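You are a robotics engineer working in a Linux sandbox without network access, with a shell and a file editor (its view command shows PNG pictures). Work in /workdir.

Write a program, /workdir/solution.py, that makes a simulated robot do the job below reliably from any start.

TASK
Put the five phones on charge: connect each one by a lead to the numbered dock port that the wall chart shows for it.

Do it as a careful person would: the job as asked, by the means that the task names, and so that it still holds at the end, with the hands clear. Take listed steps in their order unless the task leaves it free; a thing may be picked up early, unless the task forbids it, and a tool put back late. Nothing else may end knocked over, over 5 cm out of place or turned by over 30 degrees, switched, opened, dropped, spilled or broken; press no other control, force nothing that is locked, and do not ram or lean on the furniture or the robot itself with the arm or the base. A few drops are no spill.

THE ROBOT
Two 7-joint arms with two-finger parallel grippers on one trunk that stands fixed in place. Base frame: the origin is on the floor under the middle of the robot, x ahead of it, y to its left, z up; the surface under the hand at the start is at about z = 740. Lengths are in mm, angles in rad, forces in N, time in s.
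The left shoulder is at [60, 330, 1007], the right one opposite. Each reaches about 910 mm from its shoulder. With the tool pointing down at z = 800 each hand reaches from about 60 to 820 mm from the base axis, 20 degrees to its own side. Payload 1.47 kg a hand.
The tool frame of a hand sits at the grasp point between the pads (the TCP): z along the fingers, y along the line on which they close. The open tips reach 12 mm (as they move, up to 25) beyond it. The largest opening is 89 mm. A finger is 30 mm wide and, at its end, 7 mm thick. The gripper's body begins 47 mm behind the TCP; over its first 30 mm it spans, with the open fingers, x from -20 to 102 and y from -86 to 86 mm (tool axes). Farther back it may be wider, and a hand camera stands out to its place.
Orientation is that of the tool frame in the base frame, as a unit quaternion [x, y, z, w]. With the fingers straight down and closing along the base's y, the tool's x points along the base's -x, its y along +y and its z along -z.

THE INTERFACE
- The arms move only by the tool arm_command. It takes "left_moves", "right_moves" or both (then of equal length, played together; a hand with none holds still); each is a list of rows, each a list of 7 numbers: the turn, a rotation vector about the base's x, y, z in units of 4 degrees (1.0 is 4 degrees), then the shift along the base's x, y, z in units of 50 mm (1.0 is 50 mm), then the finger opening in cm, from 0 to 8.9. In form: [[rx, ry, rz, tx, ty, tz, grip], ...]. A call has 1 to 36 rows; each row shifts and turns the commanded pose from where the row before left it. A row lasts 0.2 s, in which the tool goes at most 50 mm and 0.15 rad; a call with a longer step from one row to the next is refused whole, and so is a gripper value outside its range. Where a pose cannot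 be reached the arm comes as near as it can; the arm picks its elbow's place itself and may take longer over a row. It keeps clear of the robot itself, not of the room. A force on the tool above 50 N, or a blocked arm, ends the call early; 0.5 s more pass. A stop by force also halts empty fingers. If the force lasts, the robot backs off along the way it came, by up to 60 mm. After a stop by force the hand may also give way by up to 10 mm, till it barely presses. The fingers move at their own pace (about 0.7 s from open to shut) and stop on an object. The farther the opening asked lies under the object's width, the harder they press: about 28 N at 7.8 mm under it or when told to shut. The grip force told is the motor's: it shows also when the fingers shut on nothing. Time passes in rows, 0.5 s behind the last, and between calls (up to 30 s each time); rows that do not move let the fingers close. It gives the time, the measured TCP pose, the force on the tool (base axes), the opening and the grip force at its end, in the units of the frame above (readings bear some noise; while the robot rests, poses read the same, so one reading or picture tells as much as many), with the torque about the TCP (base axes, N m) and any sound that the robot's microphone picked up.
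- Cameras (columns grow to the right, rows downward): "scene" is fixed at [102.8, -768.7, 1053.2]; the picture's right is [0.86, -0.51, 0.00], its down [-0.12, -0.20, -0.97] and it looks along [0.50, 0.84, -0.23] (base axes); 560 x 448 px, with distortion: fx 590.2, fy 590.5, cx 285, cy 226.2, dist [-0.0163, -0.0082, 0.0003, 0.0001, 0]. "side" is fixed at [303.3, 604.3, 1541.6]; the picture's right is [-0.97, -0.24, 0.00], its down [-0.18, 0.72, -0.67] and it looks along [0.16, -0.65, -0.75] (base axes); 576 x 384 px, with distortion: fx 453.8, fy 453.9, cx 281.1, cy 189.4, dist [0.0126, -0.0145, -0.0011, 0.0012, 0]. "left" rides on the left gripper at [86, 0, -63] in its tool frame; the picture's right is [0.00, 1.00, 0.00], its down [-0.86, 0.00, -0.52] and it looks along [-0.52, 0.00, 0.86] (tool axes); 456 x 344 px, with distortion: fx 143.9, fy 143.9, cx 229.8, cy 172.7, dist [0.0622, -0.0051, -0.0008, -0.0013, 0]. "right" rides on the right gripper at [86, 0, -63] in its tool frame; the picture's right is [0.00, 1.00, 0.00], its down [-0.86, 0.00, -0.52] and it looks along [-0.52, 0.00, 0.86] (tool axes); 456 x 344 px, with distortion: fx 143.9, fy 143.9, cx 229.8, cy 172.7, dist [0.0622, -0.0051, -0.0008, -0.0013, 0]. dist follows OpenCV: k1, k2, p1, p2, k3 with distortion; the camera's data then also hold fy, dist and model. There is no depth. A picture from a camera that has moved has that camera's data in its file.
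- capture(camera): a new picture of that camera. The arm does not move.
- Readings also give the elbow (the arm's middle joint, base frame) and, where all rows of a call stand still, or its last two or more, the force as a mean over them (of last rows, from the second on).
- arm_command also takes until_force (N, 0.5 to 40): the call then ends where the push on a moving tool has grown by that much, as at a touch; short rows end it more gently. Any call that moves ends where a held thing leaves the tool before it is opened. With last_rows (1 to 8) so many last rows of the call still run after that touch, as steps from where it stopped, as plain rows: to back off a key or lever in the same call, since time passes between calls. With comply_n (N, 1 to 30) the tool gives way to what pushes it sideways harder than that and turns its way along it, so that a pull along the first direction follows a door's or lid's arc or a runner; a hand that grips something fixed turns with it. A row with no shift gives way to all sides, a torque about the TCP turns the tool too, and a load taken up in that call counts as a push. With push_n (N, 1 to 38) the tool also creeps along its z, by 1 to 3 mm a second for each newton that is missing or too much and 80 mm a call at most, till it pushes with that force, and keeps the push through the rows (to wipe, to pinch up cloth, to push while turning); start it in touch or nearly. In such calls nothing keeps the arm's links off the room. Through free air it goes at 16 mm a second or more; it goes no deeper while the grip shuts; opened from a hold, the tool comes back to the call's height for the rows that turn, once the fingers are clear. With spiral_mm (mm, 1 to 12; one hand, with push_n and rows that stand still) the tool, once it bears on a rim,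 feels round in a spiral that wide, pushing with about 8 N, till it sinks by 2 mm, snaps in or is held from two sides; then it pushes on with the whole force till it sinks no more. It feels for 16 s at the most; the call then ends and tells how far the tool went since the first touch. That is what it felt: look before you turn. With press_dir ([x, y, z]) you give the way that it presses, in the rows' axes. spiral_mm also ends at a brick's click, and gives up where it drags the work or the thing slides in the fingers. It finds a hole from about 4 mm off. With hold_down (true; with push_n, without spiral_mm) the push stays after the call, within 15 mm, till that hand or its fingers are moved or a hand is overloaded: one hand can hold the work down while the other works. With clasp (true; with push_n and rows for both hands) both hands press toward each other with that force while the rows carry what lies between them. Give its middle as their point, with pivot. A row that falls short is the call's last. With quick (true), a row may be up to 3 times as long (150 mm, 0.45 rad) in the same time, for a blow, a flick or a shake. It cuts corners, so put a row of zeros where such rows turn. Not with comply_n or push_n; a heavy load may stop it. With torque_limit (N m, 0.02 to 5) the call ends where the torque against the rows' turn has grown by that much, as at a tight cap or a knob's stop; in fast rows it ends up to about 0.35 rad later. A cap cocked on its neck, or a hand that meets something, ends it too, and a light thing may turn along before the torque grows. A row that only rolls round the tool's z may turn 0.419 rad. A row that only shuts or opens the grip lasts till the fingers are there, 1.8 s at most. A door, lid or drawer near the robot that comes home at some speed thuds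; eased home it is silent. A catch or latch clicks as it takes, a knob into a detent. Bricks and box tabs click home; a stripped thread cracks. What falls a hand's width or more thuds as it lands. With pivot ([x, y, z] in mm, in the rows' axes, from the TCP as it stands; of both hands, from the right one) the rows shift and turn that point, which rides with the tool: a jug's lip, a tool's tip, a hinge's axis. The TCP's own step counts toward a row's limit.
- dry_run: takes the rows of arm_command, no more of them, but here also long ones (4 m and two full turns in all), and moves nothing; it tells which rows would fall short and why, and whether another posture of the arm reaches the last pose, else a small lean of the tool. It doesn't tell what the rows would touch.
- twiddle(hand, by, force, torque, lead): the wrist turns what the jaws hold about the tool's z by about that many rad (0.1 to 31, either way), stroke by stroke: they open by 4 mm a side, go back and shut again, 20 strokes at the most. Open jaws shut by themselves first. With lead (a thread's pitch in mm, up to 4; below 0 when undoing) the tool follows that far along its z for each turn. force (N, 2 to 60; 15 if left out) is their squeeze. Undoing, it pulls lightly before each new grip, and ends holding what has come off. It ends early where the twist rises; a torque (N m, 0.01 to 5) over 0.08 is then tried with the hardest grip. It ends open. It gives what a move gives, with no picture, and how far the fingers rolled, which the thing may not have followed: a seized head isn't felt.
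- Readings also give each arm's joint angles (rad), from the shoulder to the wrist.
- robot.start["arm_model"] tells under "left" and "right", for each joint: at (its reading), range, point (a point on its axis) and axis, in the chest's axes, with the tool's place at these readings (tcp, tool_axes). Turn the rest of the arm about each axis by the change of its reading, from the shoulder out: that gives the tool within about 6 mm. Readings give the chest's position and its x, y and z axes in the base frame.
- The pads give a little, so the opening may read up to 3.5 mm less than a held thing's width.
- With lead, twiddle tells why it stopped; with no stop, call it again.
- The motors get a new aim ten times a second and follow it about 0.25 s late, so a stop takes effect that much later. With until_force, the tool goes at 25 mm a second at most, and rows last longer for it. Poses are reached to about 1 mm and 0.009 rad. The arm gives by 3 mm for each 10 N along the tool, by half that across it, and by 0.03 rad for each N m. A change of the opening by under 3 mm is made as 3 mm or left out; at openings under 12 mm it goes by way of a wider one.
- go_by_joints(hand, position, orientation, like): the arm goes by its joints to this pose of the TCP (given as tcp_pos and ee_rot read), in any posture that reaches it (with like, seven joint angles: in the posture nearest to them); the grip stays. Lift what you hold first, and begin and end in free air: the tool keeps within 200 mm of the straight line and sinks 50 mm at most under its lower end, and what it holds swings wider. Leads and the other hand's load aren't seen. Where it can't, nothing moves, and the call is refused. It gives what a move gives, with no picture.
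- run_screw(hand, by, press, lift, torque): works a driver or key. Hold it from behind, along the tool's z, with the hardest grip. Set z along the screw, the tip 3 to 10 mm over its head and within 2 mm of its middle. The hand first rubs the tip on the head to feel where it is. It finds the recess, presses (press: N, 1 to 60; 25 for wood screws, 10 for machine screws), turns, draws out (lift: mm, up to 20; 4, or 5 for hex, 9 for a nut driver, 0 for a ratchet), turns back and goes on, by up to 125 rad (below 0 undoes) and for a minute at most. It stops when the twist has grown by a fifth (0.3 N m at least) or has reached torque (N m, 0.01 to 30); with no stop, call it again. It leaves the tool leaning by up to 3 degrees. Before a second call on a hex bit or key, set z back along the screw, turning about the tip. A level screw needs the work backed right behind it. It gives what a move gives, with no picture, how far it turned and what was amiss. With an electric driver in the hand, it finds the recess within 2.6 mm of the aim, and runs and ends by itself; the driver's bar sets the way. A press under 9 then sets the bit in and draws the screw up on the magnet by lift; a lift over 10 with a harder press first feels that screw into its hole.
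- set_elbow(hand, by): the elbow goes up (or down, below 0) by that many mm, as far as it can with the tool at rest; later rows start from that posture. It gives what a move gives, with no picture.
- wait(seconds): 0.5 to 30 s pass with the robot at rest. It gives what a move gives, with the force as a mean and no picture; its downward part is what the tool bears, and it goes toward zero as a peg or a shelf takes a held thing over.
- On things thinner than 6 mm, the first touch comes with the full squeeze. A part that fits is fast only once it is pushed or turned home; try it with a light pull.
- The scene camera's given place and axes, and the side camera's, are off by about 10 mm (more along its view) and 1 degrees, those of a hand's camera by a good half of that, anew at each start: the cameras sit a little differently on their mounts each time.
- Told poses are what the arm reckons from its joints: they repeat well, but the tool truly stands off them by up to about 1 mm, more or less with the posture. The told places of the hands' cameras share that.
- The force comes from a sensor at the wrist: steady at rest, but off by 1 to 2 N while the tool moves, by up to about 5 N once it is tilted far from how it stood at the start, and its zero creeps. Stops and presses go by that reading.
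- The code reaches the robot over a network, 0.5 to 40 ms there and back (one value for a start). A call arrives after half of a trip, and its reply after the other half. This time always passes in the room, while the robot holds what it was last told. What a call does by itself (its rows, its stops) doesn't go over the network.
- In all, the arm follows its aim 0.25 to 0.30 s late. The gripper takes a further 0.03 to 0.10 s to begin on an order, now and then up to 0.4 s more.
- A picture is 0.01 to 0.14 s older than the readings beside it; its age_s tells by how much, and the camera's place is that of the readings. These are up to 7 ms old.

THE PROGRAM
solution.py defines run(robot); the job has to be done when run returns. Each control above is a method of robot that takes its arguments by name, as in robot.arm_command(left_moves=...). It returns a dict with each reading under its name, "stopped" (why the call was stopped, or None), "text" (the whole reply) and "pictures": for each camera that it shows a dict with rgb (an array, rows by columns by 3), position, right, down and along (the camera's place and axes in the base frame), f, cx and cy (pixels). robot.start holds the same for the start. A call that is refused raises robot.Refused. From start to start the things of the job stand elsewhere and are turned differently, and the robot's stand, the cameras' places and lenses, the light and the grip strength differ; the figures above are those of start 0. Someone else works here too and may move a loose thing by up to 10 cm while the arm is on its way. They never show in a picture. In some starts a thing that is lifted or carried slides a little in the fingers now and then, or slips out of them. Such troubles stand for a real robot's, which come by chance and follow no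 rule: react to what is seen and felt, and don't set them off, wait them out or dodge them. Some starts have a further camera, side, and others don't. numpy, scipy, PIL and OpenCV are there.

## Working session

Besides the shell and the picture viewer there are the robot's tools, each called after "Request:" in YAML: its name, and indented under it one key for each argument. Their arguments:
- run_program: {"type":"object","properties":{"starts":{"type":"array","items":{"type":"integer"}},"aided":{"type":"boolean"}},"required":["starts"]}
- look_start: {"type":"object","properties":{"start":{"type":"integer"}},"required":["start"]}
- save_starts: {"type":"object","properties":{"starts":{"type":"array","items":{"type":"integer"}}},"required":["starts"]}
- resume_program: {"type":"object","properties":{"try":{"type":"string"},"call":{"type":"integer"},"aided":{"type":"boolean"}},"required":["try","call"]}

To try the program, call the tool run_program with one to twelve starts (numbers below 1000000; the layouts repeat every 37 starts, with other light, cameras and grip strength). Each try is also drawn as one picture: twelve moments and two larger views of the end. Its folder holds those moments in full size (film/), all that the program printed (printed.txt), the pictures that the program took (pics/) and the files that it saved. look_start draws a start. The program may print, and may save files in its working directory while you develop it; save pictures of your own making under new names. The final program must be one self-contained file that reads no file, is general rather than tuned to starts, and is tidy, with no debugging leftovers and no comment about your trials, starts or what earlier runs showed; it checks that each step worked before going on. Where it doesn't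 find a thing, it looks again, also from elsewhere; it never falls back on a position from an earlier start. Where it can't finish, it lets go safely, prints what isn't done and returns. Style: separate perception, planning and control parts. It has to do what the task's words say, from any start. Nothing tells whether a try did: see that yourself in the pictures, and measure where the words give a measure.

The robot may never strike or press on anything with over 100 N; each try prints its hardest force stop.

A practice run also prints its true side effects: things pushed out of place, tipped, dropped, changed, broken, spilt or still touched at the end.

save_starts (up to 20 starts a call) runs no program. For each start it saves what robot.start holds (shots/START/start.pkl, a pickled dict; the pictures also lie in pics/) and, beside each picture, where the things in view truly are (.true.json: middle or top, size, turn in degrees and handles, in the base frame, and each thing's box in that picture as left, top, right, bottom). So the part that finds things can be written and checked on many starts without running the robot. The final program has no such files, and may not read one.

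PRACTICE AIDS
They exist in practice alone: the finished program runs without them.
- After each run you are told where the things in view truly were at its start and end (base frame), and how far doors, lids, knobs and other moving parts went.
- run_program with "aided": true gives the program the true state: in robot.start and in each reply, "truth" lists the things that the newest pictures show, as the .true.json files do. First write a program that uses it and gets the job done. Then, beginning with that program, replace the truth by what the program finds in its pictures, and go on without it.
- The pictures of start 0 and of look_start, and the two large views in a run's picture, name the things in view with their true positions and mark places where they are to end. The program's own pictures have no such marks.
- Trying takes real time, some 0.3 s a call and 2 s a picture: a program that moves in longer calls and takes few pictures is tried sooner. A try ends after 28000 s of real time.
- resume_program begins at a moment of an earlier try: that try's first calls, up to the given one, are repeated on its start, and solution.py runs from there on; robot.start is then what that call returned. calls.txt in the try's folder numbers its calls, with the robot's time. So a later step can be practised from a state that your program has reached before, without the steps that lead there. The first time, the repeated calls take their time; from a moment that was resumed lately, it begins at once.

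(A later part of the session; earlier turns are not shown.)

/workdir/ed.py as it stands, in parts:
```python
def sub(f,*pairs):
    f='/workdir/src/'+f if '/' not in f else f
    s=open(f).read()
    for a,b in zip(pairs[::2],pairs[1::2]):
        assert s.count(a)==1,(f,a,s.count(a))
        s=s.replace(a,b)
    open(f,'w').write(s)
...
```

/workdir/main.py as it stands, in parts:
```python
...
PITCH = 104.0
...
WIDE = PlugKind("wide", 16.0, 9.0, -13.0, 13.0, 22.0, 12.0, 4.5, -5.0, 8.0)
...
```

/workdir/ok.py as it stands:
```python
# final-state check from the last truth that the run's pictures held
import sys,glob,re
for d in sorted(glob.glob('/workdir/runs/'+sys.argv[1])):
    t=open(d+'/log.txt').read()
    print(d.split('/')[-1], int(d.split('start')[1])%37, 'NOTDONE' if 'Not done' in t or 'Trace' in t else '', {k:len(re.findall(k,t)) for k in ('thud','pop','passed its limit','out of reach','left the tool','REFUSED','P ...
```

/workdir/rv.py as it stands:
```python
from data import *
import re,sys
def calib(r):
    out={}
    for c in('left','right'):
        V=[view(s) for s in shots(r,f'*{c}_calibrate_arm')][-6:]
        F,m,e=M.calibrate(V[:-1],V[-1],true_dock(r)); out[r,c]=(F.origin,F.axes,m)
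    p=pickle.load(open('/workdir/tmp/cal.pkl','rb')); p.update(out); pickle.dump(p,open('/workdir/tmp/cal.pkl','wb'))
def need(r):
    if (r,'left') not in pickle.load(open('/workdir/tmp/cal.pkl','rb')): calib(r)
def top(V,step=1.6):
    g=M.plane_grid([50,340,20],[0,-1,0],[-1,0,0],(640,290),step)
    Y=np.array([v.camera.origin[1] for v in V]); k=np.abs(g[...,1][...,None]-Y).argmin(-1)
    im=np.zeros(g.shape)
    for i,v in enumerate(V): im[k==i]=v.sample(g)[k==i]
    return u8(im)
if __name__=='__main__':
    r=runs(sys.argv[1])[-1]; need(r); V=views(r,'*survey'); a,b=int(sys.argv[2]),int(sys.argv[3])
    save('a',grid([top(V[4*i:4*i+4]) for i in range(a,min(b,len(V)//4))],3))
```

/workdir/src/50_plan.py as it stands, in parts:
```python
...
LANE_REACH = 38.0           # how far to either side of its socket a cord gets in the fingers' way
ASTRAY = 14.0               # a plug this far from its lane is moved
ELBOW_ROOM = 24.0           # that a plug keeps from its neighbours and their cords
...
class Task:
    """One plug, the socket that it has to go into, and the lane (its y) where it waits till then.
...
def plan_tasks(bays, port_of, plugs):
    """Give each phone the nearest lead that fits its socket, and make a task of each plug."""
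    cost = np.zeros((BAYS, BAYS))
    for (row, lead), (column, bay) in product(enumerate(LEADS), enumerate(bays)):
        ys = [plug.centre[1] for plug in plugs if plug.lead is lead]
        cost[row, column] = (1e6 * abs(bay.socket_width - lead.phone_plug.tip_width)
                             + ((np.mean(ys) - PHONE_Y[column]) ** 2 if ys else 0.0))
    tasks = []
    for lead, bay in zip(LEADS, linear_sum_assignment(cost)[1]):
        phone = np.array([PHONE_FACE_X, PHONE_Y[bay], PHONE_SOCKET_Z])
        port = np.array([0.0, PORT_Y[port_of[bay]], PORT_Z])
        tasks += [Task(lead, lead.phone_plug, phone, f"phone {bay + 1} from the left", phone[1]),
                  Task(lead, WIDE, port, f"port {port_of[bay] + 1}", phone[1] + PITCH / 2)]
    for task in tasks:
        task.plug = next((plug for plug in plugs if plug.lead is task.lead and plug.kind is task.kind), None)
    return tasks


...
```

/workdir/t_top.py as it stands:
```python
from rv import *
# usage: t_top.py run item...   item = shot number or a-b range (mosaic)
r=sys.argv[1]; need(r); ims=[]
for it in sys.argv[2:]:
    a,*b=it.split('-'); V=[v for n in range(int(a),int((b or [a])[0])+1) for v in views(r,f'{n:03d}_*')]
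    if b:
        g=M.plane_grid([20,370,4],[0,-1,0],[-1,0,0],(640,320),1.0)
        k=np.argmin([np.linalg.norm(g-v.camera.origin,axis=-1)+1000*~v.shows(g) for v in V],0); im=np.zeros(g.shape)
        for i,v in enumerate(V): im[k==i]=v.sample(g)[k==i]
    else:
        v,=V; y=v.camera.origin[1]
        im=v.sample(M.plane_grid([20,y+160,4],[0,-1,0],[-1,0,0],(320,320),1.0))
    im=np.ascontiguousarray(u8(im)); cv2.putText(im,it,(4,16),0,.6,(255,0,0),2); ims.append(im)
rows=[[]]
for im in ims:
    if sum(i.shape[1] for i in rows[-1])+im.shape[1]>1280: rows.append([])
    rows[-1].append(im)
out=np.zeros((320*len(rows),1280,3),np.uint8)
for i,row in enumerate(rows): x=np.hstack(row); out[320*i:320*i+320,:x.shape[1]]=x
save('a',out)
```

```bash
cd /workdir && cp -r src src_028 && python ok.py '028*' && python sm.py '028*' | grep -v "^TANGLE$\|^S16$\|^REAL" | grep -v "^ " | cut -c1-230
```

```text
028_start222 0  {}
028_start223 1  {}
028_start225 3  {}
028_start226 4  {}
028_start227 5  {'PUSH ': 1}
028_start228 6  {}
028_start229 7  {'PRESS': 1}
028_start230 8  {}
028_start231 9  {}
028_start233 11  {'out of reach': 1}
028_start234 12  {}
028_start235 13  {}
== 028_start222
TANGLE bl/wh:226,245 wh/bl:322,138
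TANGLE bl/wh:144,260 wh/bl:320,82
TANGLE comb whS/blW blW/whS
whS [-55 213.2] #44 I [-61 270] 18 0.87 RELAY to [-55 197.2] rest -0.1 w 12.5 SWAPPED
blW [-55 213.2] #47 I [-55 275] 4 0.8 RELAY to [-65 209.2] rest 0.0 w 16.1 SWAPPED
puW #64 I [-62 98.6] -3 0.77
blW #67 I [-103 246] 17 0.86 GRIP rest 0.0 w 16.1 run [-63.5 -4.5] SEATED (0, 0) [5.8 0.2 -0.1]
== 028_start223
whS [-72 260] #25 I [-119 184] -14 0.93 RELAY to [-72 260] rest 0.3 w 12.5 c 1 run [-70 2]
blW #49 I [-104 250] 9 0.93 RELAY to [-135 216] rest 1.2 w 3.2 run [-57 -13] S50
== 028_start225
TANGLE wh/bl:174,196 bl/wh:133,296
TANGLE wh/bl:261,148 bl/wh:85,324
TANGLE comb blW/whS whS/blW
blW [-55 192.4] #41 I [-107 205] -9 0.9 [740.0, 750.0] RELAY to [-55 192.4] rest -0.1 w 16.0
blW [-55 254.8] #43 I [-73 193] -6 0.91 RELAY to [-65 258.8] rest 0.0 w 16.0 SWAPPED
whS [-55 254.8] #46 I [-54 191] -1 0.83 RELAY to [-75 262.8] rest 0.0 w 12.3 SWAPPED
TANGLE wh/bl:240,159 wh/bl:278,118
puW #62 I [-59 96.6] 0 0.83
blW [-125 208] #63 I [-94 232] 30 0.93 RELAY to [-125 204] rest -0.1 w 16.0 run [-18 -0]
puW #64 I [-58 96.6] 0 0.83 GRIP rest 0.1 w 16.0 SEATED (0, 1.4) [9 -0.5 0.3]
blW #65 #66 I [-83 244] 18 0.91 GRIP rest -0.2 w 16.0 c 6 run [-94.2 -13.8] SEATED (0, 0) [8.8 -0.2 0.5]
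== 028_start226
== 028_start227
TANGLE bl/wh:176,201 wh/bl:294,110
blS [-72 156] #31 I [-122 79.3] -23 0.88 RELAY to [-72 156] rest -0.2 w 12.5 c 1 run [-6]
TANGLE bl/wh:154,244 wh/bl:298,101
TANGLE comb whS/blW blW/whS
whS [-55 213.2] #46 I [-58 268] 18 0.87 RELAY to [-55 193.2] rest 0.3 w 12.5 SWAPPED
blW [-55 213.2] #49 I [-55 270] 8 0.89 RELAY to [-65 197.2] rest -0.1 w 16.0 SWAPPED
grW #63 I [-62 -98] 8 0.8 GRIP rest -0.0 w 16.0 PUSH jammed (0, 0) [11.3 0 -1.9] S64
puW #71 I [-67 105] 7 0.81
blW #74 I [-102 237] 44 0.89 GRIP rest -0.1 w 16.0 run [-6 0] SEATED (0, 0) [8.2 0.3 0.6]
== 028_start228
TANGLE pi/gr:244,159? gr/pi:116,282
grR [-72 -156] #27 I [-125 -223] -1 0.71 err [2 1] 0 RELAY to [-72 -156] rest -0.1 w 8.7
blS [-72 156] #31 I [-111 89] -4 0.94 S32
blS [-72 156] #37 I [-111 89] -4 0.93 S38
blS [-72 156] #42 I [-112 88.7] -4 0.94 RELAY to [-125 128.7] rest 3.1 w 0.0 c 112 run [6 -0] S43
blS [-72 156] #47 I [-110 84] -10 0.91 RELAY to [-125 124.5] CORD [-153 91.6] rest -0.2 w 2.7 c 83 S48
puW [-72 102.4] #52 I [-59 63] -21 0.77 RELAY to [-72 102.4] rest 0.0 w 16.0 c 1 run [18 -0] S53
TANGLE pi/gr:206,221 gr/pi:124,320
TANGLE comb grW/piS piS/grW
grW [-55 -57.2] #63 I [-66 -119] -3 0.88 RELAY to [-65 -49.2] rest 0.0 w 16.0 SWAPPED
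piS [-55 -57.2] #66 I [-61 -119] 1 0.88 RELAY to [-75 -49.2] rest 0.2 w 12.5 SWAPPED
grW [-72 -104] #68 I [-114 -85] -3 0.86 RELAY to [-72 -104] rest 2.5 w 16.0 c 14 S69
TANGLE pi/gr:214,220 pi/gr:326,120
grR #77 I [-72 -154] 0 0.71 err [3 0.6] 0 GRIP rest 0.2 w 9.1 SEATED (0, 0) [14.6 -0.5 0.4]
piW #80 I [-96 28] 9 0.88 RELAY to [-135 8] rest -0.3 w 16.0 run [-32 -0.1]
== 028_start229
TANGLE pu/pi:248,203 pu/pi:278,174
puW [-72 93.8] #24 I [-51 34] 5 0.87 RELAY to [-72 77.8] rest -0.0 w 15.8 c 14
grR [-72 -156] #29 I [-88 -224] -31 0.71 err [2 1] 0 RELAY to [-72 -156] rest -0.1 w 8.9
grR #43 I [-71 -155] 0 0.64 err [2 0] 0 GRIP rest 0.1 w 8.9 SEATED (0, 0) [14.3 -0.1 0.2]
blW #50 I [-102 237] 42 0.93 RELAY to [-135 216] rest 0.0 w 15.8 run [-12]
whW #53 I [-64 316] 7 0.96 GRIP rest -0.1 w 15.8 SEATED (0, 0) [8.2 0 -0.1] PRESS blS True (np.float64(-0.2), 6.0)
== 028_start230
TANGLE pi/pu:170,248 pu/pi:291,128
TANGLE pi/pu:188,230 pu/pi:290,134
TANGLE comb puS/piW piW/puS
puS [-55 5.2] #44 I [-62 59] 19 0.82 RELAY to [-65 -18.8] rest -0.1 w 12.4 SWAPPED
piW [-55 5.2] #47 I [-54 63] 6 0.8 RELAY to [-65 -6.8] rest -0.1 w 16.0 SWAPPED
TANGLE pi/pu:226,235 pi/pu:150,306
blW #64 I [-103 236] 45 0.91 RELAY to [-135 216] rest 0.0 w 16.0 run [-12 -0]
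blW #65 I [-122 225] 40 0.83 GRIP rest 0.0 w 16.0 SEATED (1.4, 0.7) [7.1 0.8 0.5]
== 028_start231
blS [-72 156] #28 I [-122 79] -23 0.58 RELAY to [-72 156] rest 0.1 w 12.3 run [-24 -0]
puW #48 I [-65 108] 4 0.68
blW #51 I [-104 245] 15 0.79 GRIP rest 0.4 w 16.1 run [-74.2 -11.2] SEATED (0, 0) [6.7 0.4 -0.2]
== 028_start233
whW [-72 312] #32 I [-113 282] -18 0.88 RELAY to [-72 312] FLIP rest -0.3 w 16.1
whW !!#403 left hand out of reach, approached as fa #51 I [-67 316] 5 0.9 GRIP rest -0.4 w 16.1 SEATED (0, 0) [7.5 0.3 0.6]
== 028_start234
whW [-72 312] #33 I [-108 282] -13 0.92 RELAY to [-72 312] FLIP rest -0.1 w 16.1
puW #49 I [-64 109] 5 0.79
blW #52 I [-106 229] 40 0.88 GRIP rest 3.3 w 17.1 run [-12 0] S53
whS [-72 260] #57 I [-61 256] 3 0.95 RELAY to [-82 268] rest -0.2 w 12.4 run [-30 -0]
blW #58 I [-49 232] 14 0.84 RELAY to [-92 228] CORD [-85 223] rest -0.3 w 2.8 S59
== 028_start235
TANGLE gr/pi:198,240 pi/gr:282,158
TANGLE comb piS/grW grW/piS
piS [-55 -98.8] #44 I [-66 -44] 15 0.84 RELAY to [-55 -118.8] rest 0.0 w 12.3 SWAPPED
grW [-55 -98.8] #47 I [-57 -40.9] 6 0.77 RELAY to [-75 -110.8] rest 0.2 w 15.9 SWAPPED
```

```bash
cd /workdir && f=runs/028_start227/log.txt; grep -B22 -A12 "PUSH jammed" $f | cut -c1-150; python sm.py '028*227' | tail -8 | cut -c1-250; grep -B3 -A3 "#403 " runs/028_start233/log.txt | cut -c1-250; python t_top.py 028_start228 27 31 32-35 42 47 52
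```

```text
   #440 arm r t756 [479.6, -110.0, 765.4] [8.1, -0.0, 0.5] F [-0.5, 0.3, -0.1] w 22.0 q -2.2 TOUCH
   #441 arm r t756 [479.5, -109.9, 766.6] [8.1, -0.1, 0.4] F [-0.6, 0.4, -0.1] w 22.0 q -2.2 
   #442 arm r t758 [479.5, -110.0, 766.5] [8.1, -0.0, 0.5] F [-0.56, 0.32, -0.15] w 16.0 q -2.2 
GRIP grey lead's wide plug into port 3 rest -0.0 width 16.0 crowding 0 run [0. 0.]
   #443 arm r t766 [494.2, -9.5, 813.9] [-0.2, 0.1, 0.1] F [-0.9, 0.2, -0.1] w 16.3 q -2.0 
   #444 arm r t768 [505.1, -10.3, 780.8] [-0.2, 0.1, 0.1] F [-0.6, 0.2, 0.0] w 16.3 q -2.0 
   #445 arm r t769 [516.3, -9.8, 781.4] [-0.2, 0.1, 0.1] F [-0.92, 0.22, -0.13] w 16.3 q -2.0 
   #446 arm r t771 [519.8, -9.5, 780.9] [-0.2, 0.2, -0.0] F [-2.96, 0.18, -0.49] w 16.3 q -2.0 
   #447 arm r t772 [519.9, -9.4, 781.0] [-0.1, 0.5, -0.1] F [-7.95, -1.42, 0.56] w 16.3 q -2.0 
   #448 arm r t774 [520.0, -9.4, 781.1] [-0.0, 0.8, -0.1] F [-13.13, -1.71, 2.09] w 16.3 q -2.1 
   #449 arm r t775 [521.9, -10.3, 780.2] [0.1, 1.1, -0.2] F [-13.96, -2.89, 1.39] w 16.3 q -2.1 
   #450 arm r t777 [522.1, -10.4, 780.3] [0.3, 1.4, -0.2] F [-19.15, -3.09, 2.8] w 16.3 q -2.1 
   #451 arm r t778 [522.3, -10.5, 780.4] [0.5, 1.7, -0.2] F [-22.94, -3.16, 2.31] w 16.3 q -2.1 
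   #452 arm r t780 [522.9, -10.7, 780.4] [0.7, 1.8, -0.3] F [-25.77, -1.5, 1.17] w 16.3 q -2.1 
   #453 arm r t782 [523.3, -10.7, 780.4] [0.8, 2.2, -0.6] F [-30.03, -2.4, 2.54] w 16.0 q -2.1 
   #454 arm r t783 [523.9, -10.6, 780.1] [1.0, 2.4, -0.4] F [-32.09, -1.46, 1.74] w 16.0 q -2.1 
   #455 arm r t785 [531.8, -11.0, 780.0] [0.3, 1.7, -0.2] F [-24.49, 1.08, -1.59] w 16.0 q -2.1 
   #456 arm r t786 [531.9, -11.0, 780.0] [0.3, 1.7, -0.3] F [-31.76, -1.82, 1.36] w 16.0 q -2.1 
   #457 arm r t788 [531.9, -11.0, 780.0] [0.3, 1.7, -0.3] F [-37.54, -3.43, 3.38] w 16.0 q -2.1 
   #458 arm r t789 [531.9, -11.0, 780.0] [0.3, 1.7, -0.3] F [-40.18, -2.47, 2.31] w 16.0 q -2.1 
   #459 arm r t792 [531.5, -10.7, 779.7] [-0.5, 0.3, -0.2] F [-2.69, -1.73, -1.54] w 16.0 q -2.1 
   #460 arm r t793 [531.4, -10.8, 779.7] [-0.5, 0.1, -0.1] F [0.3, -1.9, -2.5] w 16.0 q -2.1 TOUCH
PUSH jammed grey lead's wide plug into port 3 (0, 0) [11.3  0.  -1.9]
   #461 arm r t795 [505.1, -9.4, 782.2] [0.0, -0.2, 0.0] F [-0.8, 0.3, -0.3] w 16.0 q -2.0 
   #462 arm r t802 [479.3, -121.4, 826.2] [0.0, -0.2, 0.0] F [-0.8, 0.4, -0.3] w 16.0 q -2.2 
   #463 arm r t805 [479.7, -121.6, 770.9] [0.0, -0.1, 0.0] F [-0.7, 0.1, -0.2] w 16.0 q -2.1 
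   #464 arm r t806 [479.6, -121.3, 767.4] [-0.1, -0.1, 0.0] F [-0.6, 0.4, 0.0] w 16.0 q -2.1 TOUCH
   #465 arm r t808 [479.6, -121.3, 767.4] [-0.1, -0.1, 0.0] F [-0.69, 0.29, -0.16] w 22.0 q -2.1 
   #466 arm r t809 [479.8, -121.7, 776.7] [-0.1, -0.2, 0.0] F [-0.7, 0.5, -0.2] w 22.0 q -2.2 
   #467 arm r t812 [477.2, -121.9, 845.4] [-0.1, -0.2, 0.0] F [-0.8, 0.4, -0.3] w 30.0 q -2.3 
   #468 arm r t814 [507.2, -76.1, 874.8] [-0.1, 15.1, 0.2] F [-0.6, -0.1, -0.4] w 30.0 q -2.3 
   #469 shot 64 right survey
   #470 arm r t815 [506.3, -216.6, 874.8] [0.1, 15.1, 0.1] F [-0.8, 0.2, -0.1] w 30.0 q -2.6 
   #471 shot 65 right survey
   #472 arm r t816 [506.9, -216.8, 939.7] [0.1, 14.9, 0.1] F [-0.4, -0.5, -0.3] w 30.0 q -2.6 
 grR#60 piS#61 piW#62
grW #63 I [-62 -98] 8 0.8 GRIP rest -0.0 w 16.0 PUSH jammed (0, 0) [11.3 0 -1.9] S64
 grW#68 puS#69 blS#70
puW #71 I [-67 105] 7 0.81
 blw[-125 208]#72 puW#73
blW #74 I [-102 237] 44 0.89 GRIP rest -0.1 w 16.0 run [-6 0] SEATED (0, 0) [8.2 0.3 0.6]
 whS#75 whW#76
REAL 1571 cpu 77
   #402 arm l t716 [478.7, 249.2, 844.8] [0.0, -0.1, -0.1] F [0.4, 0.1, -0.4] w 26.5 q -3.0 
STATE whW -76,309,0 WRONG(array([-66.8, 316.9,   3.7]), 5.0)
TASK white lead's wide plug into port 2 None
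   #403 arm l t717 [466.9, 289.2, 845.4] [0.4, 10.2, 0.4] F [0.0, 0.0, -0.6] w 22.4 q -3.1 left hand out of reach, approached as far as the arm can: row 2 (row 2: joint 3, 7 at its end (1 is at the shoulder); short by 9.0 mm and 0.035 rad)
   #404 arm l t718 [466.6, 289.1, 940.3] [0.5, 10.2, 0.4] F [0.2, -0.1, -0.9] w 22.4 q -3.0 
   #405 go_ l t720 [466.7, 297.6, 940.0] [0.1, 12.1, 0.1] F [0.2, -0.2, -0.8] w 22.4 q [-1.4, 0.7, 1.7, 2.1, -0.6, 1.5, -2.5] 
   #406 arm l t722 [466.6, 298.2, 844.9] [0.1, 12.1, 0.0] F [-0.5, -0.1, -0.2] w 22.4 q -2.5 
```

View /workdir/tmp/a.png

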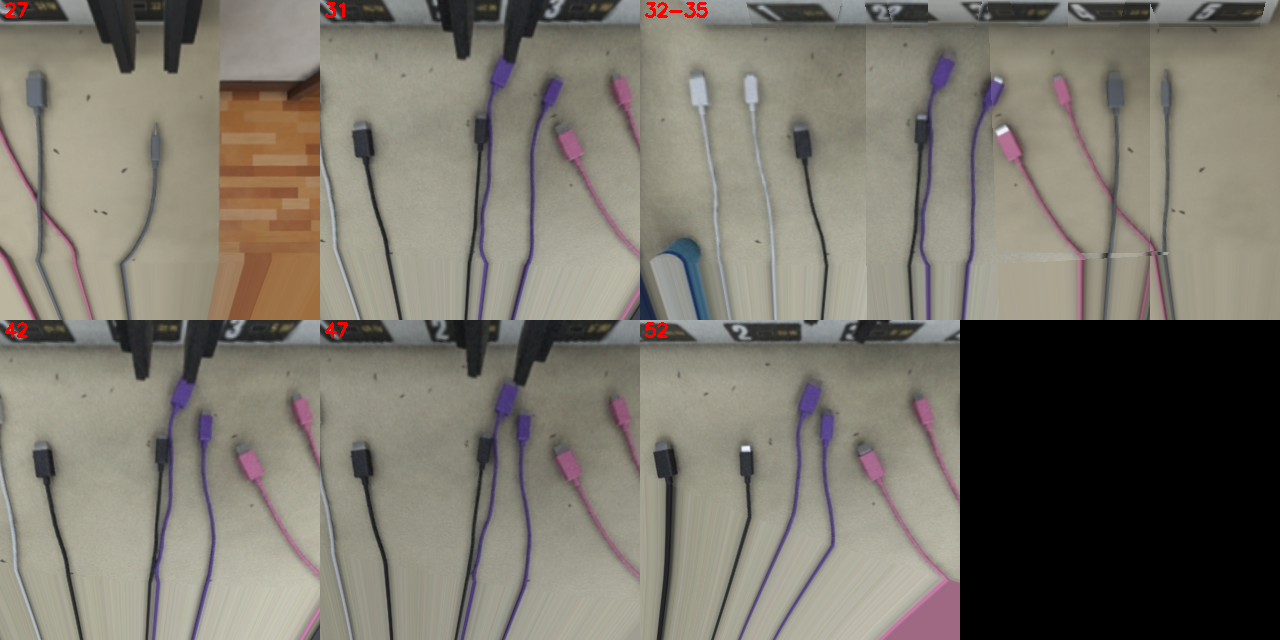

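```bash
cd /workdir && cat > e1.py <<'E'
from ed import *
sub('50_plan.py','''        tasks += [Task(lead, lead.phone_plug, phone, f"phone {bay + 1} from the left", phone[1]),
                  Task(lead, WIDE, port, f"port {port_of[bay] + 1}", phone[1] + PITCH / 2)]
''','''        lane = phone[1] + (SPARE_ROOM if bay == 0 else 0.0)
        tasks += [Task(lead, lead.phone_plug, phone, f"phone {bay + 1} from the left", lane),
                  Task(lead, WIDE, port, f"port {port_of[bay] + 1}", lane + PITCH / 2)]
''','''ASTRAY = 14.0 ''','''SPARE_ROOM = 16.0           # the leftmost lead waits this much further out, which leaves its neighbour room
ASTRAY = 14.0 ''')
E
python e1.py && python mk.py dbg wrap
```

```text
(no output)
```

Request:
run_program:
  starts: [236,237,238,239,240,241,242,244,245,247,249,251]
  aided: true

```text
start 236: the program ran to its end; ended at 811 s after 451 calls; force stops 0; side effects: none; picture: runs/029_start236/film.png
truly, at the start (base frame, mm): white charging lead middle [382.0, 127.0, 742.0]; wide white plug middle [498.0, 142.0, 744.0], turned -96.0 degrees; slim white plug middle [493.0, 89.0, 744.0], turned -96.0 degrees; black charging lead middle [444.0, 42.0, 742.0]; wide black plug middle [557.0, 86.0, 744.0], turned -91.0 degrees; slim black plug middle [557.0, 32.0, 744.0], turned -91.0 degrees; purple charging lead middle [384.0, -64.0, 742.0]; wide purple plug middle [502.0, -68.0, 744.0], turned -105.0 degrees; slim purple plug middle [488.0, -120.0, 744.0], turned -105.0 degrees; pink charging lead middle [442.0, -172.0, 742.0]; wide pink plug middle [550.0, -116.0, 744.0], turned -92.0 degrees; slim pink plug middle [549.0, -170.0, 744.0], turned -92.0 degrees; grey charging lead middle [391.0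, -383.0, 741.0]; wide grey plug middle [475.0, -301.0, 744.0], turned -59.0 degrees; round grey plug middle [507.0, -345.0, 744.0], turned -59.0 degrees; screen spray middle [362.0, 217.0, 793.0], turned -90.0 degrees
truly, at the end (base frame, mm): white charging lead middle [493.0, 72.0, 760.0]; wide white plug middle [584.0, -7.0, 760.0], turned -90.0 degrees; slim white plug middle [588.0, 149.0, 789.0], turned -90.0 degrees; black charging lead middle [522.0, -90.0, 766.0]; wide black plug middle [584.0, -214.0, 760.0], turned -91.0 degrees; slim black plug middle [588.0, 45.0, 789.0], turned -89.0 degrees; purple charging lead middle [478.0, 14.0, 758.0]; wide purple plug middle [584.0, 97.0, 760.0], turned -89.0 degrees; slim purple plug middle [588.0, -59.0, 789.0], turned -90.0 degrees; pink charging lead middle [497.0, -223.0, 756.0]; wide pink plug middle [584.0, -319.0, 760.0], turned -91.0 degrees; slim pink plug middle [588.0, -163.0, 789.0], turned -90.0 degrees; grey charging lead middle [485.0, -212.0, 753.0]; wide grey plug middle [584.0, -111.0, 759.0], turned -89.0 degrees; round grey plug middle [591.0, -267.0, 789.0], turned -90.0 degrees; spray cap middle [362.0, 277.0, 754.0], turned -90.0 degrees

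start 237: the program ran to its end; ended at 777 s after 441 calls; force stops 0; side effects: none; picture: runs/029_start237/film.png
truly, at the start (base frame, mm): white charging lead middle [343.0, 268.0, 742.0]; wide white plug middle [455.0, 305.0, 744.0], turned -85.0 degrees; slim white plug middle [460.0, 251.0, 744.0], turned -85.0 degrees; black charging lead middle [264.0, 177.0, 742.0]; wide black plug middle [382.0, 178.0, 744.0], turned -103.0 degrees; slim black plug middle [370.0, 125.0, 744.0], turned -103.0 degrees; purple charging lead middle [322.0, 38.0, 742.0]; wide purple plug middle [430.0, 86.0, 744.0], turned -79.0 degrees; slim purple plug middle [440.0, 33.0, 744.0], turned -79.0 degrees; pink charging lead middle [329.0, -97.0, 742.0]; wide pink plug middle [428.0, -33.0, 744.0], turned -70.0 degrees; slim pink plug middle [446.0, -83.0, 744.0], turned -70.0 degrees; grey charging lead middle [295.0, -198.0, 742.0]; wide grey plug middle [401.0, -146.0, 744.0], turned -77.0 degrees; round grey plug middle [417.0, -197.0, 744.0], turned -77.0 degrees; yellow cased phone middle [560.0, -117.0, 789.0], turned -90.0 degrees
truly, at the end (base frame, mm): white charging lead middle [392.0, 222.0, 759.0]; wide white plug middle [483.0, 143.0, 760.0], turned -90.0 degrees; slim white plug middle [488.0, 299.0, 789.0], turned -90.0 degrees; black charging lead middle [413.0, 66.0, 763.0]; wide black plug middle [484.0, -65.0, 760.0], turned -90.0 degrees; slim black plug middle [487.0, 194.0, 788.0], turned -87.0 degrees; purple charging lead middle [378.0, 165.0, 758.0]; wide purple plug middle [484.0, 247.0, 760.0], turned -90.0 degrees; slim purple plug middle [488.0, 91.0, 789.0], turned -90.0 degrees; pink charging lead middle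 [393.0, -70.0, 758.0]; wide pink plug middle [484.0, -169.0, 760.0], turned -91.0 degrees; slim pink plug middle [488.0, -13.0, 789.0], turned -90.0 degrees; grey charging lead middle [384.0, -61.0, 753.0]; wide grey plug middle [484.0, 39.0, 760.0], turned -90.0 degrees; round grey plug middle [491.0, -117.0, 789.0], turned -90.0 degrees; white caddy middle [447.0, 517.0, 753.0], turned -90.0 degrees

start 238: the program ran to its end; ended at 1100 s after 622 calls; force stops 0; side effects: none; picture: runs/029_start238/film.png
truly, at the start (base frame, mm): white charging lead middle [311.0, 262.0, 743.0]; wide white plug middle [406.0, 290.0, 744.0], turned -101.0 degrees; slim white plug middle [441.0, 245.0, 744.0], turned -90.0 degrees; black charging lead middle [308.0, 188.0, 743.0]; wide black plug middle [421.0, 156.0, 744.0], turned -117.0 degrees; slim black plug middle [397.0, 110.0, 744.0], turned -119.0 degrees; purple charging lead middle [290.0, -21.0, 742.0]; wide purple plug middle [401.0, 17.0, 744.0], turned -84.0 degrees; slim purple plug middle [407.0, -36.0, 744.0], turned -84.0 degrees; pink charging lead middle [325.0, -104.0, 742.0]; wide pink plug middle [442.0, -89.0, 744.0], turned -95.0 degrees; slim pink plug middle [436.0, -143.0, 744.0], turned -96.0 degrees; grey charging lead middle [258.0, -167.0, 742.0]; wide grey plug middle [367.0, -185.0, 744.0], turned -112.0 degrees; round grey plug middle [363.0, -236.0, 744.0], turned -118.0 degrees; red cased phone middle [582.0, 145.0, 789.0], turned -90.0 degrees
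truly, at the end (base frame, mm): white charging lead middle [392.0, 171.0, 760.0]; wide white plug middle [484.0, 93.0, 760.0], turned -90.0 degrees; slim white plug middle [487.0, 249.0, 789.0], turned -90.0 degrees; black charging lead middle [412.0, 16.0, 763.0]; wide black plug middle [484.0, -115.0, 760.0], turned -91.0 degrees; slim black plug middle [487.0, 144.0, 788.0], turned -87.0 degrees; purple charging lead middle [378.0, 115.0, 758.0]; wide purple plug middle [484.0, 197.0, 760.0], turned -90.0 degrees; slim purple plug middle [488.0, 41.0, 789.0], turned -90.0 degrees; pink charging lead middle [393.0, -119.0, 758.0]; wide pink plug middle [484.0, -218.0, 760.0], turned -92.0 degrees; slim pink plug middle [488.0, -63.0, 789.0], turned -90.0 degrees; grey charging lead middle [383.0, -111.0, 753.0]; wide grey plug middle [484.0, -11.0, 759.0], turned -90.0 degrees; round grey plug middle [490.0, -167.0, 789.0], turned -90.0 degrees; swab tube middle [262.0, 483.0, 780.0], turned -90.0 degrees

start 239: the program ran to its end; ended at 764 s after 443 calls; force stops 0; side effects: none; picture: runs/029_start239/film.png
truly, at the start (base frame, mm): white charging lead middle [296.0, 266.0, 742.0]; wide white plug middle [415.0, 277.0, 744.0], turned -102.0 degrees; slim white plug middle [404.0, 224.0, 744.0], turned -102.0 degrees; black charging lead middle [301.0, 141.0, 742.0]; wide black plug middle [412.0, 181.0, 744.0], turned -84.0 degrees; slim black plug middle [418.0, 127.0, 744.0], turned -84.0 degrees; purple charging lead middle [296.0, 63.0, 742.0]; wide purple plug middle [413.0, 75.0, 744.0], turned -98.0 degrees; slim purple plug middle [406.0, 21.0, 744.0], turned -98.0 degrees; pink charging lead middle [266.0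, -42.0, 742.0]; wide pink plug middle [383.0, -37.0, 744.0], turned -101.0 degrees; slim pink plug middle [373.0, -90.0, 744.0], turned -101.0 degrees; grey charging lead middle [285.0, -176.0, 742.0]; wide grey plug middle [402.0, -193.0, 744.0], turned -111.0 degrees; round grey plug middle [386.0, -244.0, 744.0], turned -111.0 degrees; yellow cased phone middle [560.0, -167.0, 789.0], turned -90.0 degrees
truly, at the end (base frame, mm): white charging lead middle [393.0, 173.0, 760.0]; wide white plug middle [483.0, 93.0, 760.0], turned -90.0 degrees; slim white plug middle [488.0, 249.0, 789.0], turned -90.0 degrees; black charging lead middle [414.0, 18.0, 763.0]; wide black plug middle [484.0, -115.0, 760.0], turned -90.0 degrees; slim black plug middle [488.0, 145.0, 789.0], turned -90.0 degrees; purple charging lead middle [377.0, 116.0, 758.0]; wide purple plug middle [484.0, 197.0, 760.0], turned -90.0 degrees; slim purple plug middle [487.0, 42.0, 788.0], turned -92.0 degrees; pink charging lead middle [392.0, -119.0, 758.0]; wide pink plug middle [483.0, -218.0, 760.0], turned -92.0 degrees; slim pink plug middle [488.0, -63.0, 789.0], turned -90.0 degrees; grey charging lead middle [384.0, -111.0, 754.0]; wide grey plug middle [484.0, -11.0, 760.0], turned -90.0 degrees; round grey plug middle [492.0, -167.0, 789.0], turned -90.0 degrees; white caddy middle [447.0, 467.0, 753.0], turned -90.0 degrees

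start 240: the program ran to its end; ended at 806 s after 455 calls; force stops 0; side effects: none; picture: runs/029_start240/film.png
truly, at the start (base frame, mm): white charging lead middle [306.0, 263.0, 742.0]; wide white plug middle [427.0, 262.0, 744.0], turned -112.0 degrees; slim white plug middle [407.0, 211.0, 744.0], turned -112.0 degrees; black charging lead middle [308.0, 98.0, 742.0]; wide black plug middle [422.0, 126.0, 744.0], turned -89.0 degrees; slim black plug middle [423.0, 72.0, 744.0], turned -89.0 degrees; purple charging lead middle [321.0, -4.0, 742.0]; wide purple plug middle [435.0, 26.0, 744.0], turned -88.0 degrees; slim purple plug middle [436.0, -28.0, 744.0], turned -88.0 degrees; pink charging lead middle [294.0, -145.0, 742.0]; wide pink plug middle [399.0, -90.0, 744.0], turned -76.0 degrees; slim pink plug middle [412.0, -142.0, 744.0], turned -76.0 degrees; grey charging lead middle [301.0, -232.0, 742.0]; wide grey plug middle [412.0, -192.0, 744.0], turned -83.0 degrees; round grey plug middle [422.0, -245.0, 744.0], turned -83.0 degrees; yellow cased phone middle [560.0, -167.0, 789.0], turned -90.0 degrees
truly, at the end (base frame, mm): white charging lead middle [394.0, 174.0, 761.0]; wide white plug middle [484.0, 93.0, 760.0], turned -90.0 degrees; slim white plug middle [488.0, 249.0, 789.0], turned -90.0 degrees; black charging lead middle [411.0, 16.0, 763.0]; wide black plug middle [483.0, -115.0, 759.0], turned -90.0 degrees; slim black plug middle [487.0, 144.0, 788.0], turned -87.0 degrees; purple charging lead middle [378.0, 114.0, 757.0]; wide purple plug middle [484.0, 197.0, 760.0], turned -90.0 degrees; slim purple plug middle [488.0, 41.0, 789.0], turned -90.0 degrees; pink charging lead middle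 [392.0, -121.0, 758.0]; wide pink plug middle [484.0, -218.0, 760.0], turned -91.0 degrees; slim pink plug middle [488.0, -63.0, 789.0], turned -90.0 degrees; grey charging lead middle [384.0, -112.0, 754.0]; wide grey plug middle [483.0, -11.0, 760.0], turned -87.0 degrees; round grey plug middle [492.0, -167.0, 789.0], turned -90.0 degrees; swab tube middle [262.0, 483.0, 780.0], turned -90.0 degrees

start 241: the program ran to its end; ended at 857 s after 494 calls; force stops 0; side effects: none; picture: runs/029_start241/film.png
truly, at the start (base frame, mm): white charging lead middle [366.0, 284.0, 742.0]; wide white plug middle [463.0, 350.0, 744.0], turned -69.0 degrees; slim white plug middle [483.0, 299.0, 744.0], turned -69.0 degrees; black charging lead middle [351.0, 172.0, 742.0]; wide black plug middle [463.0, 207.0, 744.0], turned -86.0 degrees; slim black plug middle [467.0, 153.0, 744.0], turned -86.0 degrees; purple charging lead middle [355.0, 79.0, 742.0]; wide purple plug middle [473.0, 88.0, 744.0], turned -99.0 degrees; slim purple plug middle [464.0, 35.0, 744.0], turned -99.0 degrees; pink charging lead middle [335.0, -41.0, 742.0]; wide pink plug middle [448.0, -5.0, 744.0], turned -86.0 degrees; slim pink plug middle [452.0, -59.0, 744.0], turned -86.0 degrees; grey charging lead middle [369.0, -194.0, 742.0]; wide grey plug middle [465.0, -125.0, 744.0], turned -68.0 degrees; round grey plug middle [489.0, -174.0, 744.0], turned -68.0 degrees; blue cased phone middle [632.0, 299.0, 789.0], turned -90.0 degrees
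truly, at the end (base frame, mm): white charging lead middle [442.0, 222.0, 759.0]; wide white plug middle [534.0, 143.0, 759.0], turned -90.0 degrees; slim white plug middle [538.0, 299.0, 789.0], turned -89.0 degrees; black charging lead middle [462.0, 67.0, 762.0]; wide black plug middle [533.0, -65.0, 760.0], turned -91.0 degrees; slim black plug middle [537.0, 194.0, 788.0], turned -87.0 degrees; purple charging lead middle [428.0, 164.0, 758.0]; wide purple plug middle [534.0, 247.0, 760.0], turned -89.0 degrees; slim purple plug middle [538.0, 91.0, 789.0], turned -90.0 degrees; pink charging lead middle [441.0, -71.0, 758.0]; wide pink plug middle [534.0, -169.0, 760.0], turned -91.0 degrees; slim pink plug middle [537.0, -13.0, 788.0], turned -91.0 degrees; grey charging lead middle [435.0, -62.0, 754.0]; wide grey plug middle [534.0, 39.0, 760.0], turned -90.0 degrees; round grey plug middle [542.0, -117.0, 789.0], turned -90.0 degrees; dust brush middle [312.0, 480.0, 784.0], turned -90.0 degrees

start 242: the program ran to its end; ended at 850 s after 479 calls; force stops 0; side effects: none; picture: runs/029_start242/film.png
truly, at the start (base frame, mm): white charging lead middle [312.0, 206.0, 742.0]; wide white plug middle [400.0, 283.0, 744.0], turned -62.0 degrees; slim white plug middle [426.0, 236.0, 744.0], turned -62.0 degrees; black charging lead middle [340.0, 65.0, 742.0]; wide black plug middle [414.0, 155.0, 744.0], turned -54.0 degrees; slim black plug middle [447.0, 112.0, 744.0], turned -53.0 degrees; purple charging lead middle [281.0, 26.0, 743.0]; wide purple plug middle [398.0, 37.0, 745.0], turned -98.0 degrees; slim purple plug middle [391.0, -17.0, 744.0], turned -97.0 degrees; pink charging lead middle [294.0, -97.0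, 742.0]; wide pink plug middle [405.0, -56.0, 744.0], turned -83.0 degrees; slim pink plug middle [412.0, -110.0, 744.0], turned -83.0 degrees; grey charging lead middle [276.0, -191.0, 742.0]; wide grey plug middle [394.0, -195.0, 744.0], turned -105.0 degrees; round grey plug middle [383.0, -248.0, 744.0], turned -105.0 degrees; yellow cased phone middle [560.0, -167.0, 789.0], turned -90.0 degrees
truly, at the end (base frame, mm): white charging lead middle [392.0, 172.0, 759.0]; wide white plug middle [483.0, 93.0, 760.0], turned -90.0 degrees; slim white plug middle [488.0, 249.0, 789.0], turned -90.0 degrees; black charging lead middle [414.0, 17.0, 764.0]; wide black plug middle [484.0, -115.0, 760.0], turned -91.0 degrees; slim black plug middle [488.0, 145.0, 789.0], turned -89.0 degrees; purple charging lead middle [378.0, 114.0, 758.0]; wide purple plug middle [484.0, 197.0, 760.0], turned -89.0 degrees; slim purple plug middle [488.0, 41.0, 789.0], turned -90.0 degrees; pink charging lead middle [394.0, -118.0, 758.0]; wide pink plug middle [484.0, -218.0, 760.0], turned -91.0 degrees; slim pink plug middle [488.0, -63.0, 789.0], turned -90.0 degrees; grey charging lead middle [383.0, -110.0, 753.0]; wide grey plug middle [484.0, -11.0, 760.0], turned -89.0 degrees; round grey plug middle [490.0, -167.0, 789.0], turned -90.0 degrees; swab tube middle [262.0, 483.0, 780.0], turned -90.0 degrees

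start 244: the program ran to its end; ended at 814 s after 467 calls; force stops 0; side effects: none; picture: runs/029_start244/film.png
truly, at the start (base frame, mm): white charging lead middle [259.0, 320.0, 742.0]; wide white plug middle [379.0, 318.0, 744.0], turned -109.0 degrees; slim white plug middle [361.0, 267.0, 744.0], turned -109.0 degrees; black charging lead middle [342.0, 132.0, 742.0]; wide black plug middle [429.0, 212.0, 744.0], turned -60.0 degrees; slim black plug middle [455.0, 165.0, 744.0], turned -62.0 degrees; purple charging lead middle [318.0, 99.0, 744.0]; wide purple plug middle [434.0, 118.0, 745.0], turned -93.0 degrees; slim purple plug middle [430.0, 65.0, 744.0], turned -95.0 degrees; pink charging lead middle [304.0, -55.0, 742.0]; wide pink plug middle [413.0, -30.0, 744.0], turned -81.0 degrees; slim pink plug middle [422.0, -84.0, 744.0], turned -81.0 degrees; grey charging lead middle [263.0, -160.0, 742.0]; wide grey plug middle [363.0, -98.0, 744.0], turned -71.0 degrees; round grey plug middle [384.0, -148.0, 744.0], turned -71.0 degrees; yellow cased phone middle [560.0, -117.0, 789.0], turned -90.0 degrees
truly, at the end (base frame, mm): white charging lead middle [393.0, 223.0, 760.0]; wide white plug middle [484.0, 143.0, 760.0], turned -90.0 degrees; slim white plug middle [488.0, 299.0, 789.0], turned -90.0 degrees; black charging lead middle [415.0, 67.0, 764.0]; wide black plug middle [483.0, -65.0, 760.0], turned -91.0 degrees; slim black plug middle [488.0, 195.0, 789.0], turned -89.0 degrees; purple charging lead middle [377.0, 165.0, 757.0]; wide purple plug middle [483.0, 246.0, 760.0], turned -87.0 degrees; slim purple plug middle [487.0, 92.0, 788.0], turned -93.0 degrees; pink charging lead middle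 [397.0, -67.0, 757.0]; wide pink plug middle [484.0, -169.0, 760.0], turned -91.0 degrees; slim pink plug middle [488.0, -13.0, 789.0], turned -90.0 degrees; grey charging lead middle [384.0, -60.0, 753.0]; wide grey plug middle [484.0, 39.0, 760.0], turned -89.0 degrees; round grey plug middle [492.0, -117.0, 789.0], turned -90.0 degrees; swab tube middle [262.0, 533.0, 780.0], turned -90.0 degrees

start 245: the program ran to its end; ended at 1069 s after 614 calls; force stops 0; side effects: none; picture: runs/029_start245/film.png
truly, at the start (base frame, mm): white charging lead middle [293.0, 182.0, 742.0]; wide white plug middle [411.0, 181.0, 744.0], turned -104.0 degrees; slim white plug middle [398.0, 128.0, 744.0], turned -104.0 degrees; black charging lead middle [389.0, 76.0, 742.0]; wide black plug middle [496.0, 126.0, 744.0], turned -78.0 degrees; slim black plug middle [507.0, 73.0, 744.0], turned -78.0 degrees; purple charging lead middle [373.0, -78.0, 743.0]; wide purple plug middle [476.0, -18.0, 744.0], turned -69.0 degrees; slim purple plug middle [487.0, -68.0, 744.0], turned -70.0 degrees; pink charging lead middle [353.0, -127.0, 743.0]; wide pink plug middle [468.0, -131.0, 745.0], turned -103.0 degrees; slim pink plug middle [459.0, -181.0, 744.0], turned -107.0 degrees; grey charging lead middle [378.0, -292.0, 742.0]; wide grey plug middle [485.0, -242.0, 744.0], turned -78.0 degrees; round grey plug middle [500.0, -294.0, 744.0], turned -78.0 degrees; screen spray middle [312.0, 267.0, 793.0], turned -90.0 degrees
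truly, at the end (base frame, mm): white charging lead middle [443.0, 122.0, 760.0]; wide white plug middle [534.0, 43.0, 760.0], turned -90.0 degrees; slim white plug middle [538.0, 199.0, 789.0], turned -90.0 degrees; black charging lead middle [463.0, -33.0, 764.0]; wide black plug middle [534.0, -165.0, 760.0], turned -91.0 degrees; slim black plug middle [538.0, 95.0, 789.0], turned -89.0 degrees; purple charging lead middle [428.0, 66.0, 758.0]; wide purple plug middle [534.0, 147.0, 760.0], turned -90.0 degrees; slim purple plug middle [538.0, -8.0, 789.0], turned -90.0 degrees; pink charging lead middle [442.0, -170.0, 758.0]; wide pink plug middle [534.0, -268.0, 760.0], turned -90.0 degrees; slim pink plug middle [538.0, -113.0, 789.0], turned -90.0 degrees; grey charging lead middle [435.0, -162.0, 754.0]; wide grey plug middle [534.0, -61.0, 760.0], turned -90.0 degrees; round grey plug middle [542.0, -217.0, 789.0], turned -90.0 degrees; swab tube middle [312.0, 433.0, 780.0], turned -90.0 degrees

start 247: the program ran to its end; ended at 742 s after 438 calls; force stops 0; side effects: none; picture: runs/029_start247/film.png
truly, at the start (base frame, mm): white charging lead middle [337.0, 239.0, 742.0]; wide white plug middle [457.0, 260.0, 744.0], turned -115.0 degrees; slim white plug middle [435.0, 211.0, 744.0], turned -115.0 degrees; black charging lead middle [297.0, 101.0, 743.0]; wide black plug middle [412.0, 130.0, 744.0], turned -86.0 degrees; slim black plug middle [411.0, 76.0, 744.0], turned -90.0 degrees; purple charging lead middle [302.0, 28.0, 742.0]; wide purple plug middle [416.0, -2.0, 744.0], turned -118.0 degrees; slim purple plug middle [390.0, -50.0, 744.0], turned -118.0 degrees; pink charging lead middle [337.0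, -76.0, 742.0]; wide pink plug middle [455.0, -76.0, 744.0], turned -103.0 degrees; slim pink plug middle [443.0, -129.0, 744.0], turned -103.0 degrees; grey charging lead middle [308.0, -205.0, 742.0]; wide grey plug middle [425.0, -215.0, 744.0], turned -108.0 degrees; round grey plug middle [413.0, -268.0, 744.0], turned -108.0 degrees; yellow cased phone middle [560.0, -217.0, 789.0], turned -90.0 degrees
truly, at the end (base frame, mm): white charging lead middle [395.0, 130.0, 761.0]; wide white plug middle [484.0, 43.0, 760.0], turned -90.0 degrees; slim white plug middle [486.0, 199.0, 789.0], turned -90.0 degrees; black charging lead middle [414.0, -33.0, 763.0]; wide black plug middle [484.0, -165.0, 760.0], turned -91.0 degrees; slim black plug middle [488.0, 95.0, 789.0], turned -90.0 degrees; purple charging lead middle [378.0, 64.0, 757.0]; wide purple plug middle [484.0, 147.0, 760.0], turned -89.0 degrees; slim purple plug middle [488.0, -9.0, 789.0], turned -90.0 degrees; pink charging lead middle [392.0, -171.0, 758.0]; wide pink plug middle [484.0, -269.0, 760.0], turned -91.0 degrees; slim pink plug middle [488.0, -113.0, 789.0], turned -90.0 degrees; grey charging lead middle [383.0, -163.0, 754.0]; wide grey plug middle [483.0, -62.0, 760.0], turned -86.0 degrees; round grey plug middle [491.0, -217.0, 789.0], turned -90.0 degrees; swab tube middle [262.0, 433.0, 780.0], turned -90.0 degrees

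start 249: the program ran to its end; ended at 1153 s after 653 calls; force stops 0; side effects: none; picture: runs/029_start249/film.png
truly, at the start (base frame, mm): white charging lead middle [376.0, 148.0, 743.0]; wide white plug middle [453.0, 238.0, 744.0], turned -54.0 degrees; slim white plug middle [483.0, 193.0, 744.0], turned -54.0 degrees; black charging lead middle [349.0, 65.0, 743.0]; wide black plug middle [436.0, 144.0, 745.0], turned -61.0 degrees; slim black plug middle [461.0, 97.0, 744.0], turned -62.0 degrees; purple charging lead middle [363.0, -12.0, 742.0]; wide purple plug middle [474.0, 28.0, 744.0], turned -84.0 degrees; slim purple plug middle [480.0, -26.0, 744.0], turned -84.0 degrees; pink charging lead middle [363.0, -165.0, 742.0]; wide pink plug middle [447.0, -83.0, 744.0], turned -62.0 degrees; slim pink plug middle [475.0, -129.0, 744.0], turned -56.0 degrees; grey charging lead middle [285.0, -205.0, 742.0]; wide grey plug middle [395.0, -165.0, 744.0], turned -79.0 degrees; round grey plug middle [406.0, -209.0, 744.0], turned -76.0 degrees; screen spray middle [312.0, 317.0, 793.0], turned -90.0 degrees
truly, at the end (base frame, mm): white charging lead middle [443.0, 172.0, 760.0]; wide white plug middle [534.0, 93.0, 760.0], turned -90.0 degrees; slim white plug middle [538.0, 249.0, 789.0], turned -90.0 degrees; black charging lead middle [461.0, 15.0, 765.0]; wide black plug middle [534.0, -114.0, 760.0], turned -92.0 degrees; slim black plug middle [537.0, 144.0, 788.0], turned -87.0 degrees; purple charging lead middle [427.0, 115.0, 758.0]; wide purple plug middle [533.0, 197.0, 760.0], turned -90.0 degrees; slim purple plug middle [537.0, 42.0, 789.0], turned -92.0 degrees; pink charging lead middle [441.0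, -131.0, 757.0]; wide pink plug middle [534.0, -218.0, 760.0], turned -91.0 degrees; slim pink plug middle [538.0, -62.0, 789.0], turned -90.0 degrees; grey charging lead middle [434.0, -114.0, 754.0]; wide grey plug middle [533.0, -11.0, 760.0], turned -89.0 degrees; round grey plug middle [542.0, -167.0, 789.0], turned -90.0 degrees; swab tube middle [312.0, 483.0, 780.0], turned -90.0 degrees

start 251: the program ran to its end; ended at 852 s after 495 calls; force stops 0; side effects: none; picture: runs/029_start251/film.png
truly, at the start (base frame, mm): white charging lead middle [291.0, 235.0, 742.0]; wide white plug middle [407.0, 249.0, 744.0], turned -97.0 degrees; slim white plug middle [401.0, 195.0, 744.0], turned -97.0 degrees; black charging lead middle [280.0, 146.0, 742.0]; wide black plug middle [397.0, 161.0, 744.0], turned -96.0 degrees; slim black plug middle [392.0, 107.0, 744.0], turned -96.0 degrees; purple charging lead middle [292.0, -13.0, 742.0]; wide purple plug middle [395.0, 44.0, 744.0], turned -74.0 degrees; slim purple plug middle [410.0, -8.0, 744.0], turned -74.0 degrees; pink charging lead middle [270.0, -95.0, 743.0]; wide pink plug middle [382.0, -50.0, 744.0], turned -79.0 degrees; slim pink plug middle [386.0, -105.0, 744.0], turned -84.0 degrees; grey charging lead middle [326.0, -132.0, 742.0]; wide grey plug middle [437.0, -170.0, 744.0], turned -120.0 degrees; round grey plug middle [412.0, -219.0, 744.0], turned -120.0 degrees; yellow cased phone middle [560.0, -167.0, 789.0], turned -90.0 degrees
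truly, at the end (base frame, mm): white charging lead middle [392.0, 172.0, 760.0]; wide white plug middle [483.0, 93.0, 760.0], turned -90.0 degrees; slim white plug middle [488.0, 249.0, 789.0], turned -90.0 degrees; black charging lead middle [413.0, 17.0, 763.0]; wide black plug middle [483.0, -115.0, 760.0], turned -92.0 degrees; slim black plug middle [488.0, 144.0, 789.0], turned -88.0 degrees; purple charging lead middle [376.0, 115.0, 758.0]; wide purple plug middle [483.0, 196.0, 760.0], turned -88.0 degrees; slim purple plug middle [487.0, 42.0, 788.0], turned -93.0 degrees; pink charging lead middle [393.0, -119.0, 758.0]; wide pink plug middle [484.0, -219.0, 760.0], turned -90.0 degrees; slim pink plug middle [488.0, -63.0, 789.0], turned -90.0 degrees; grey charging lead middle [383.0, -110.0, 754.0]; wide grey plug middle [484.0, -11.0, 760.0], turned -89.0 degrees; round grey plug middle [491.0, -167.0, 789.0], turned -90.0 degrees; swab tube middle [262.0, 483.0, 780.0], turned -90.0 degrees
```

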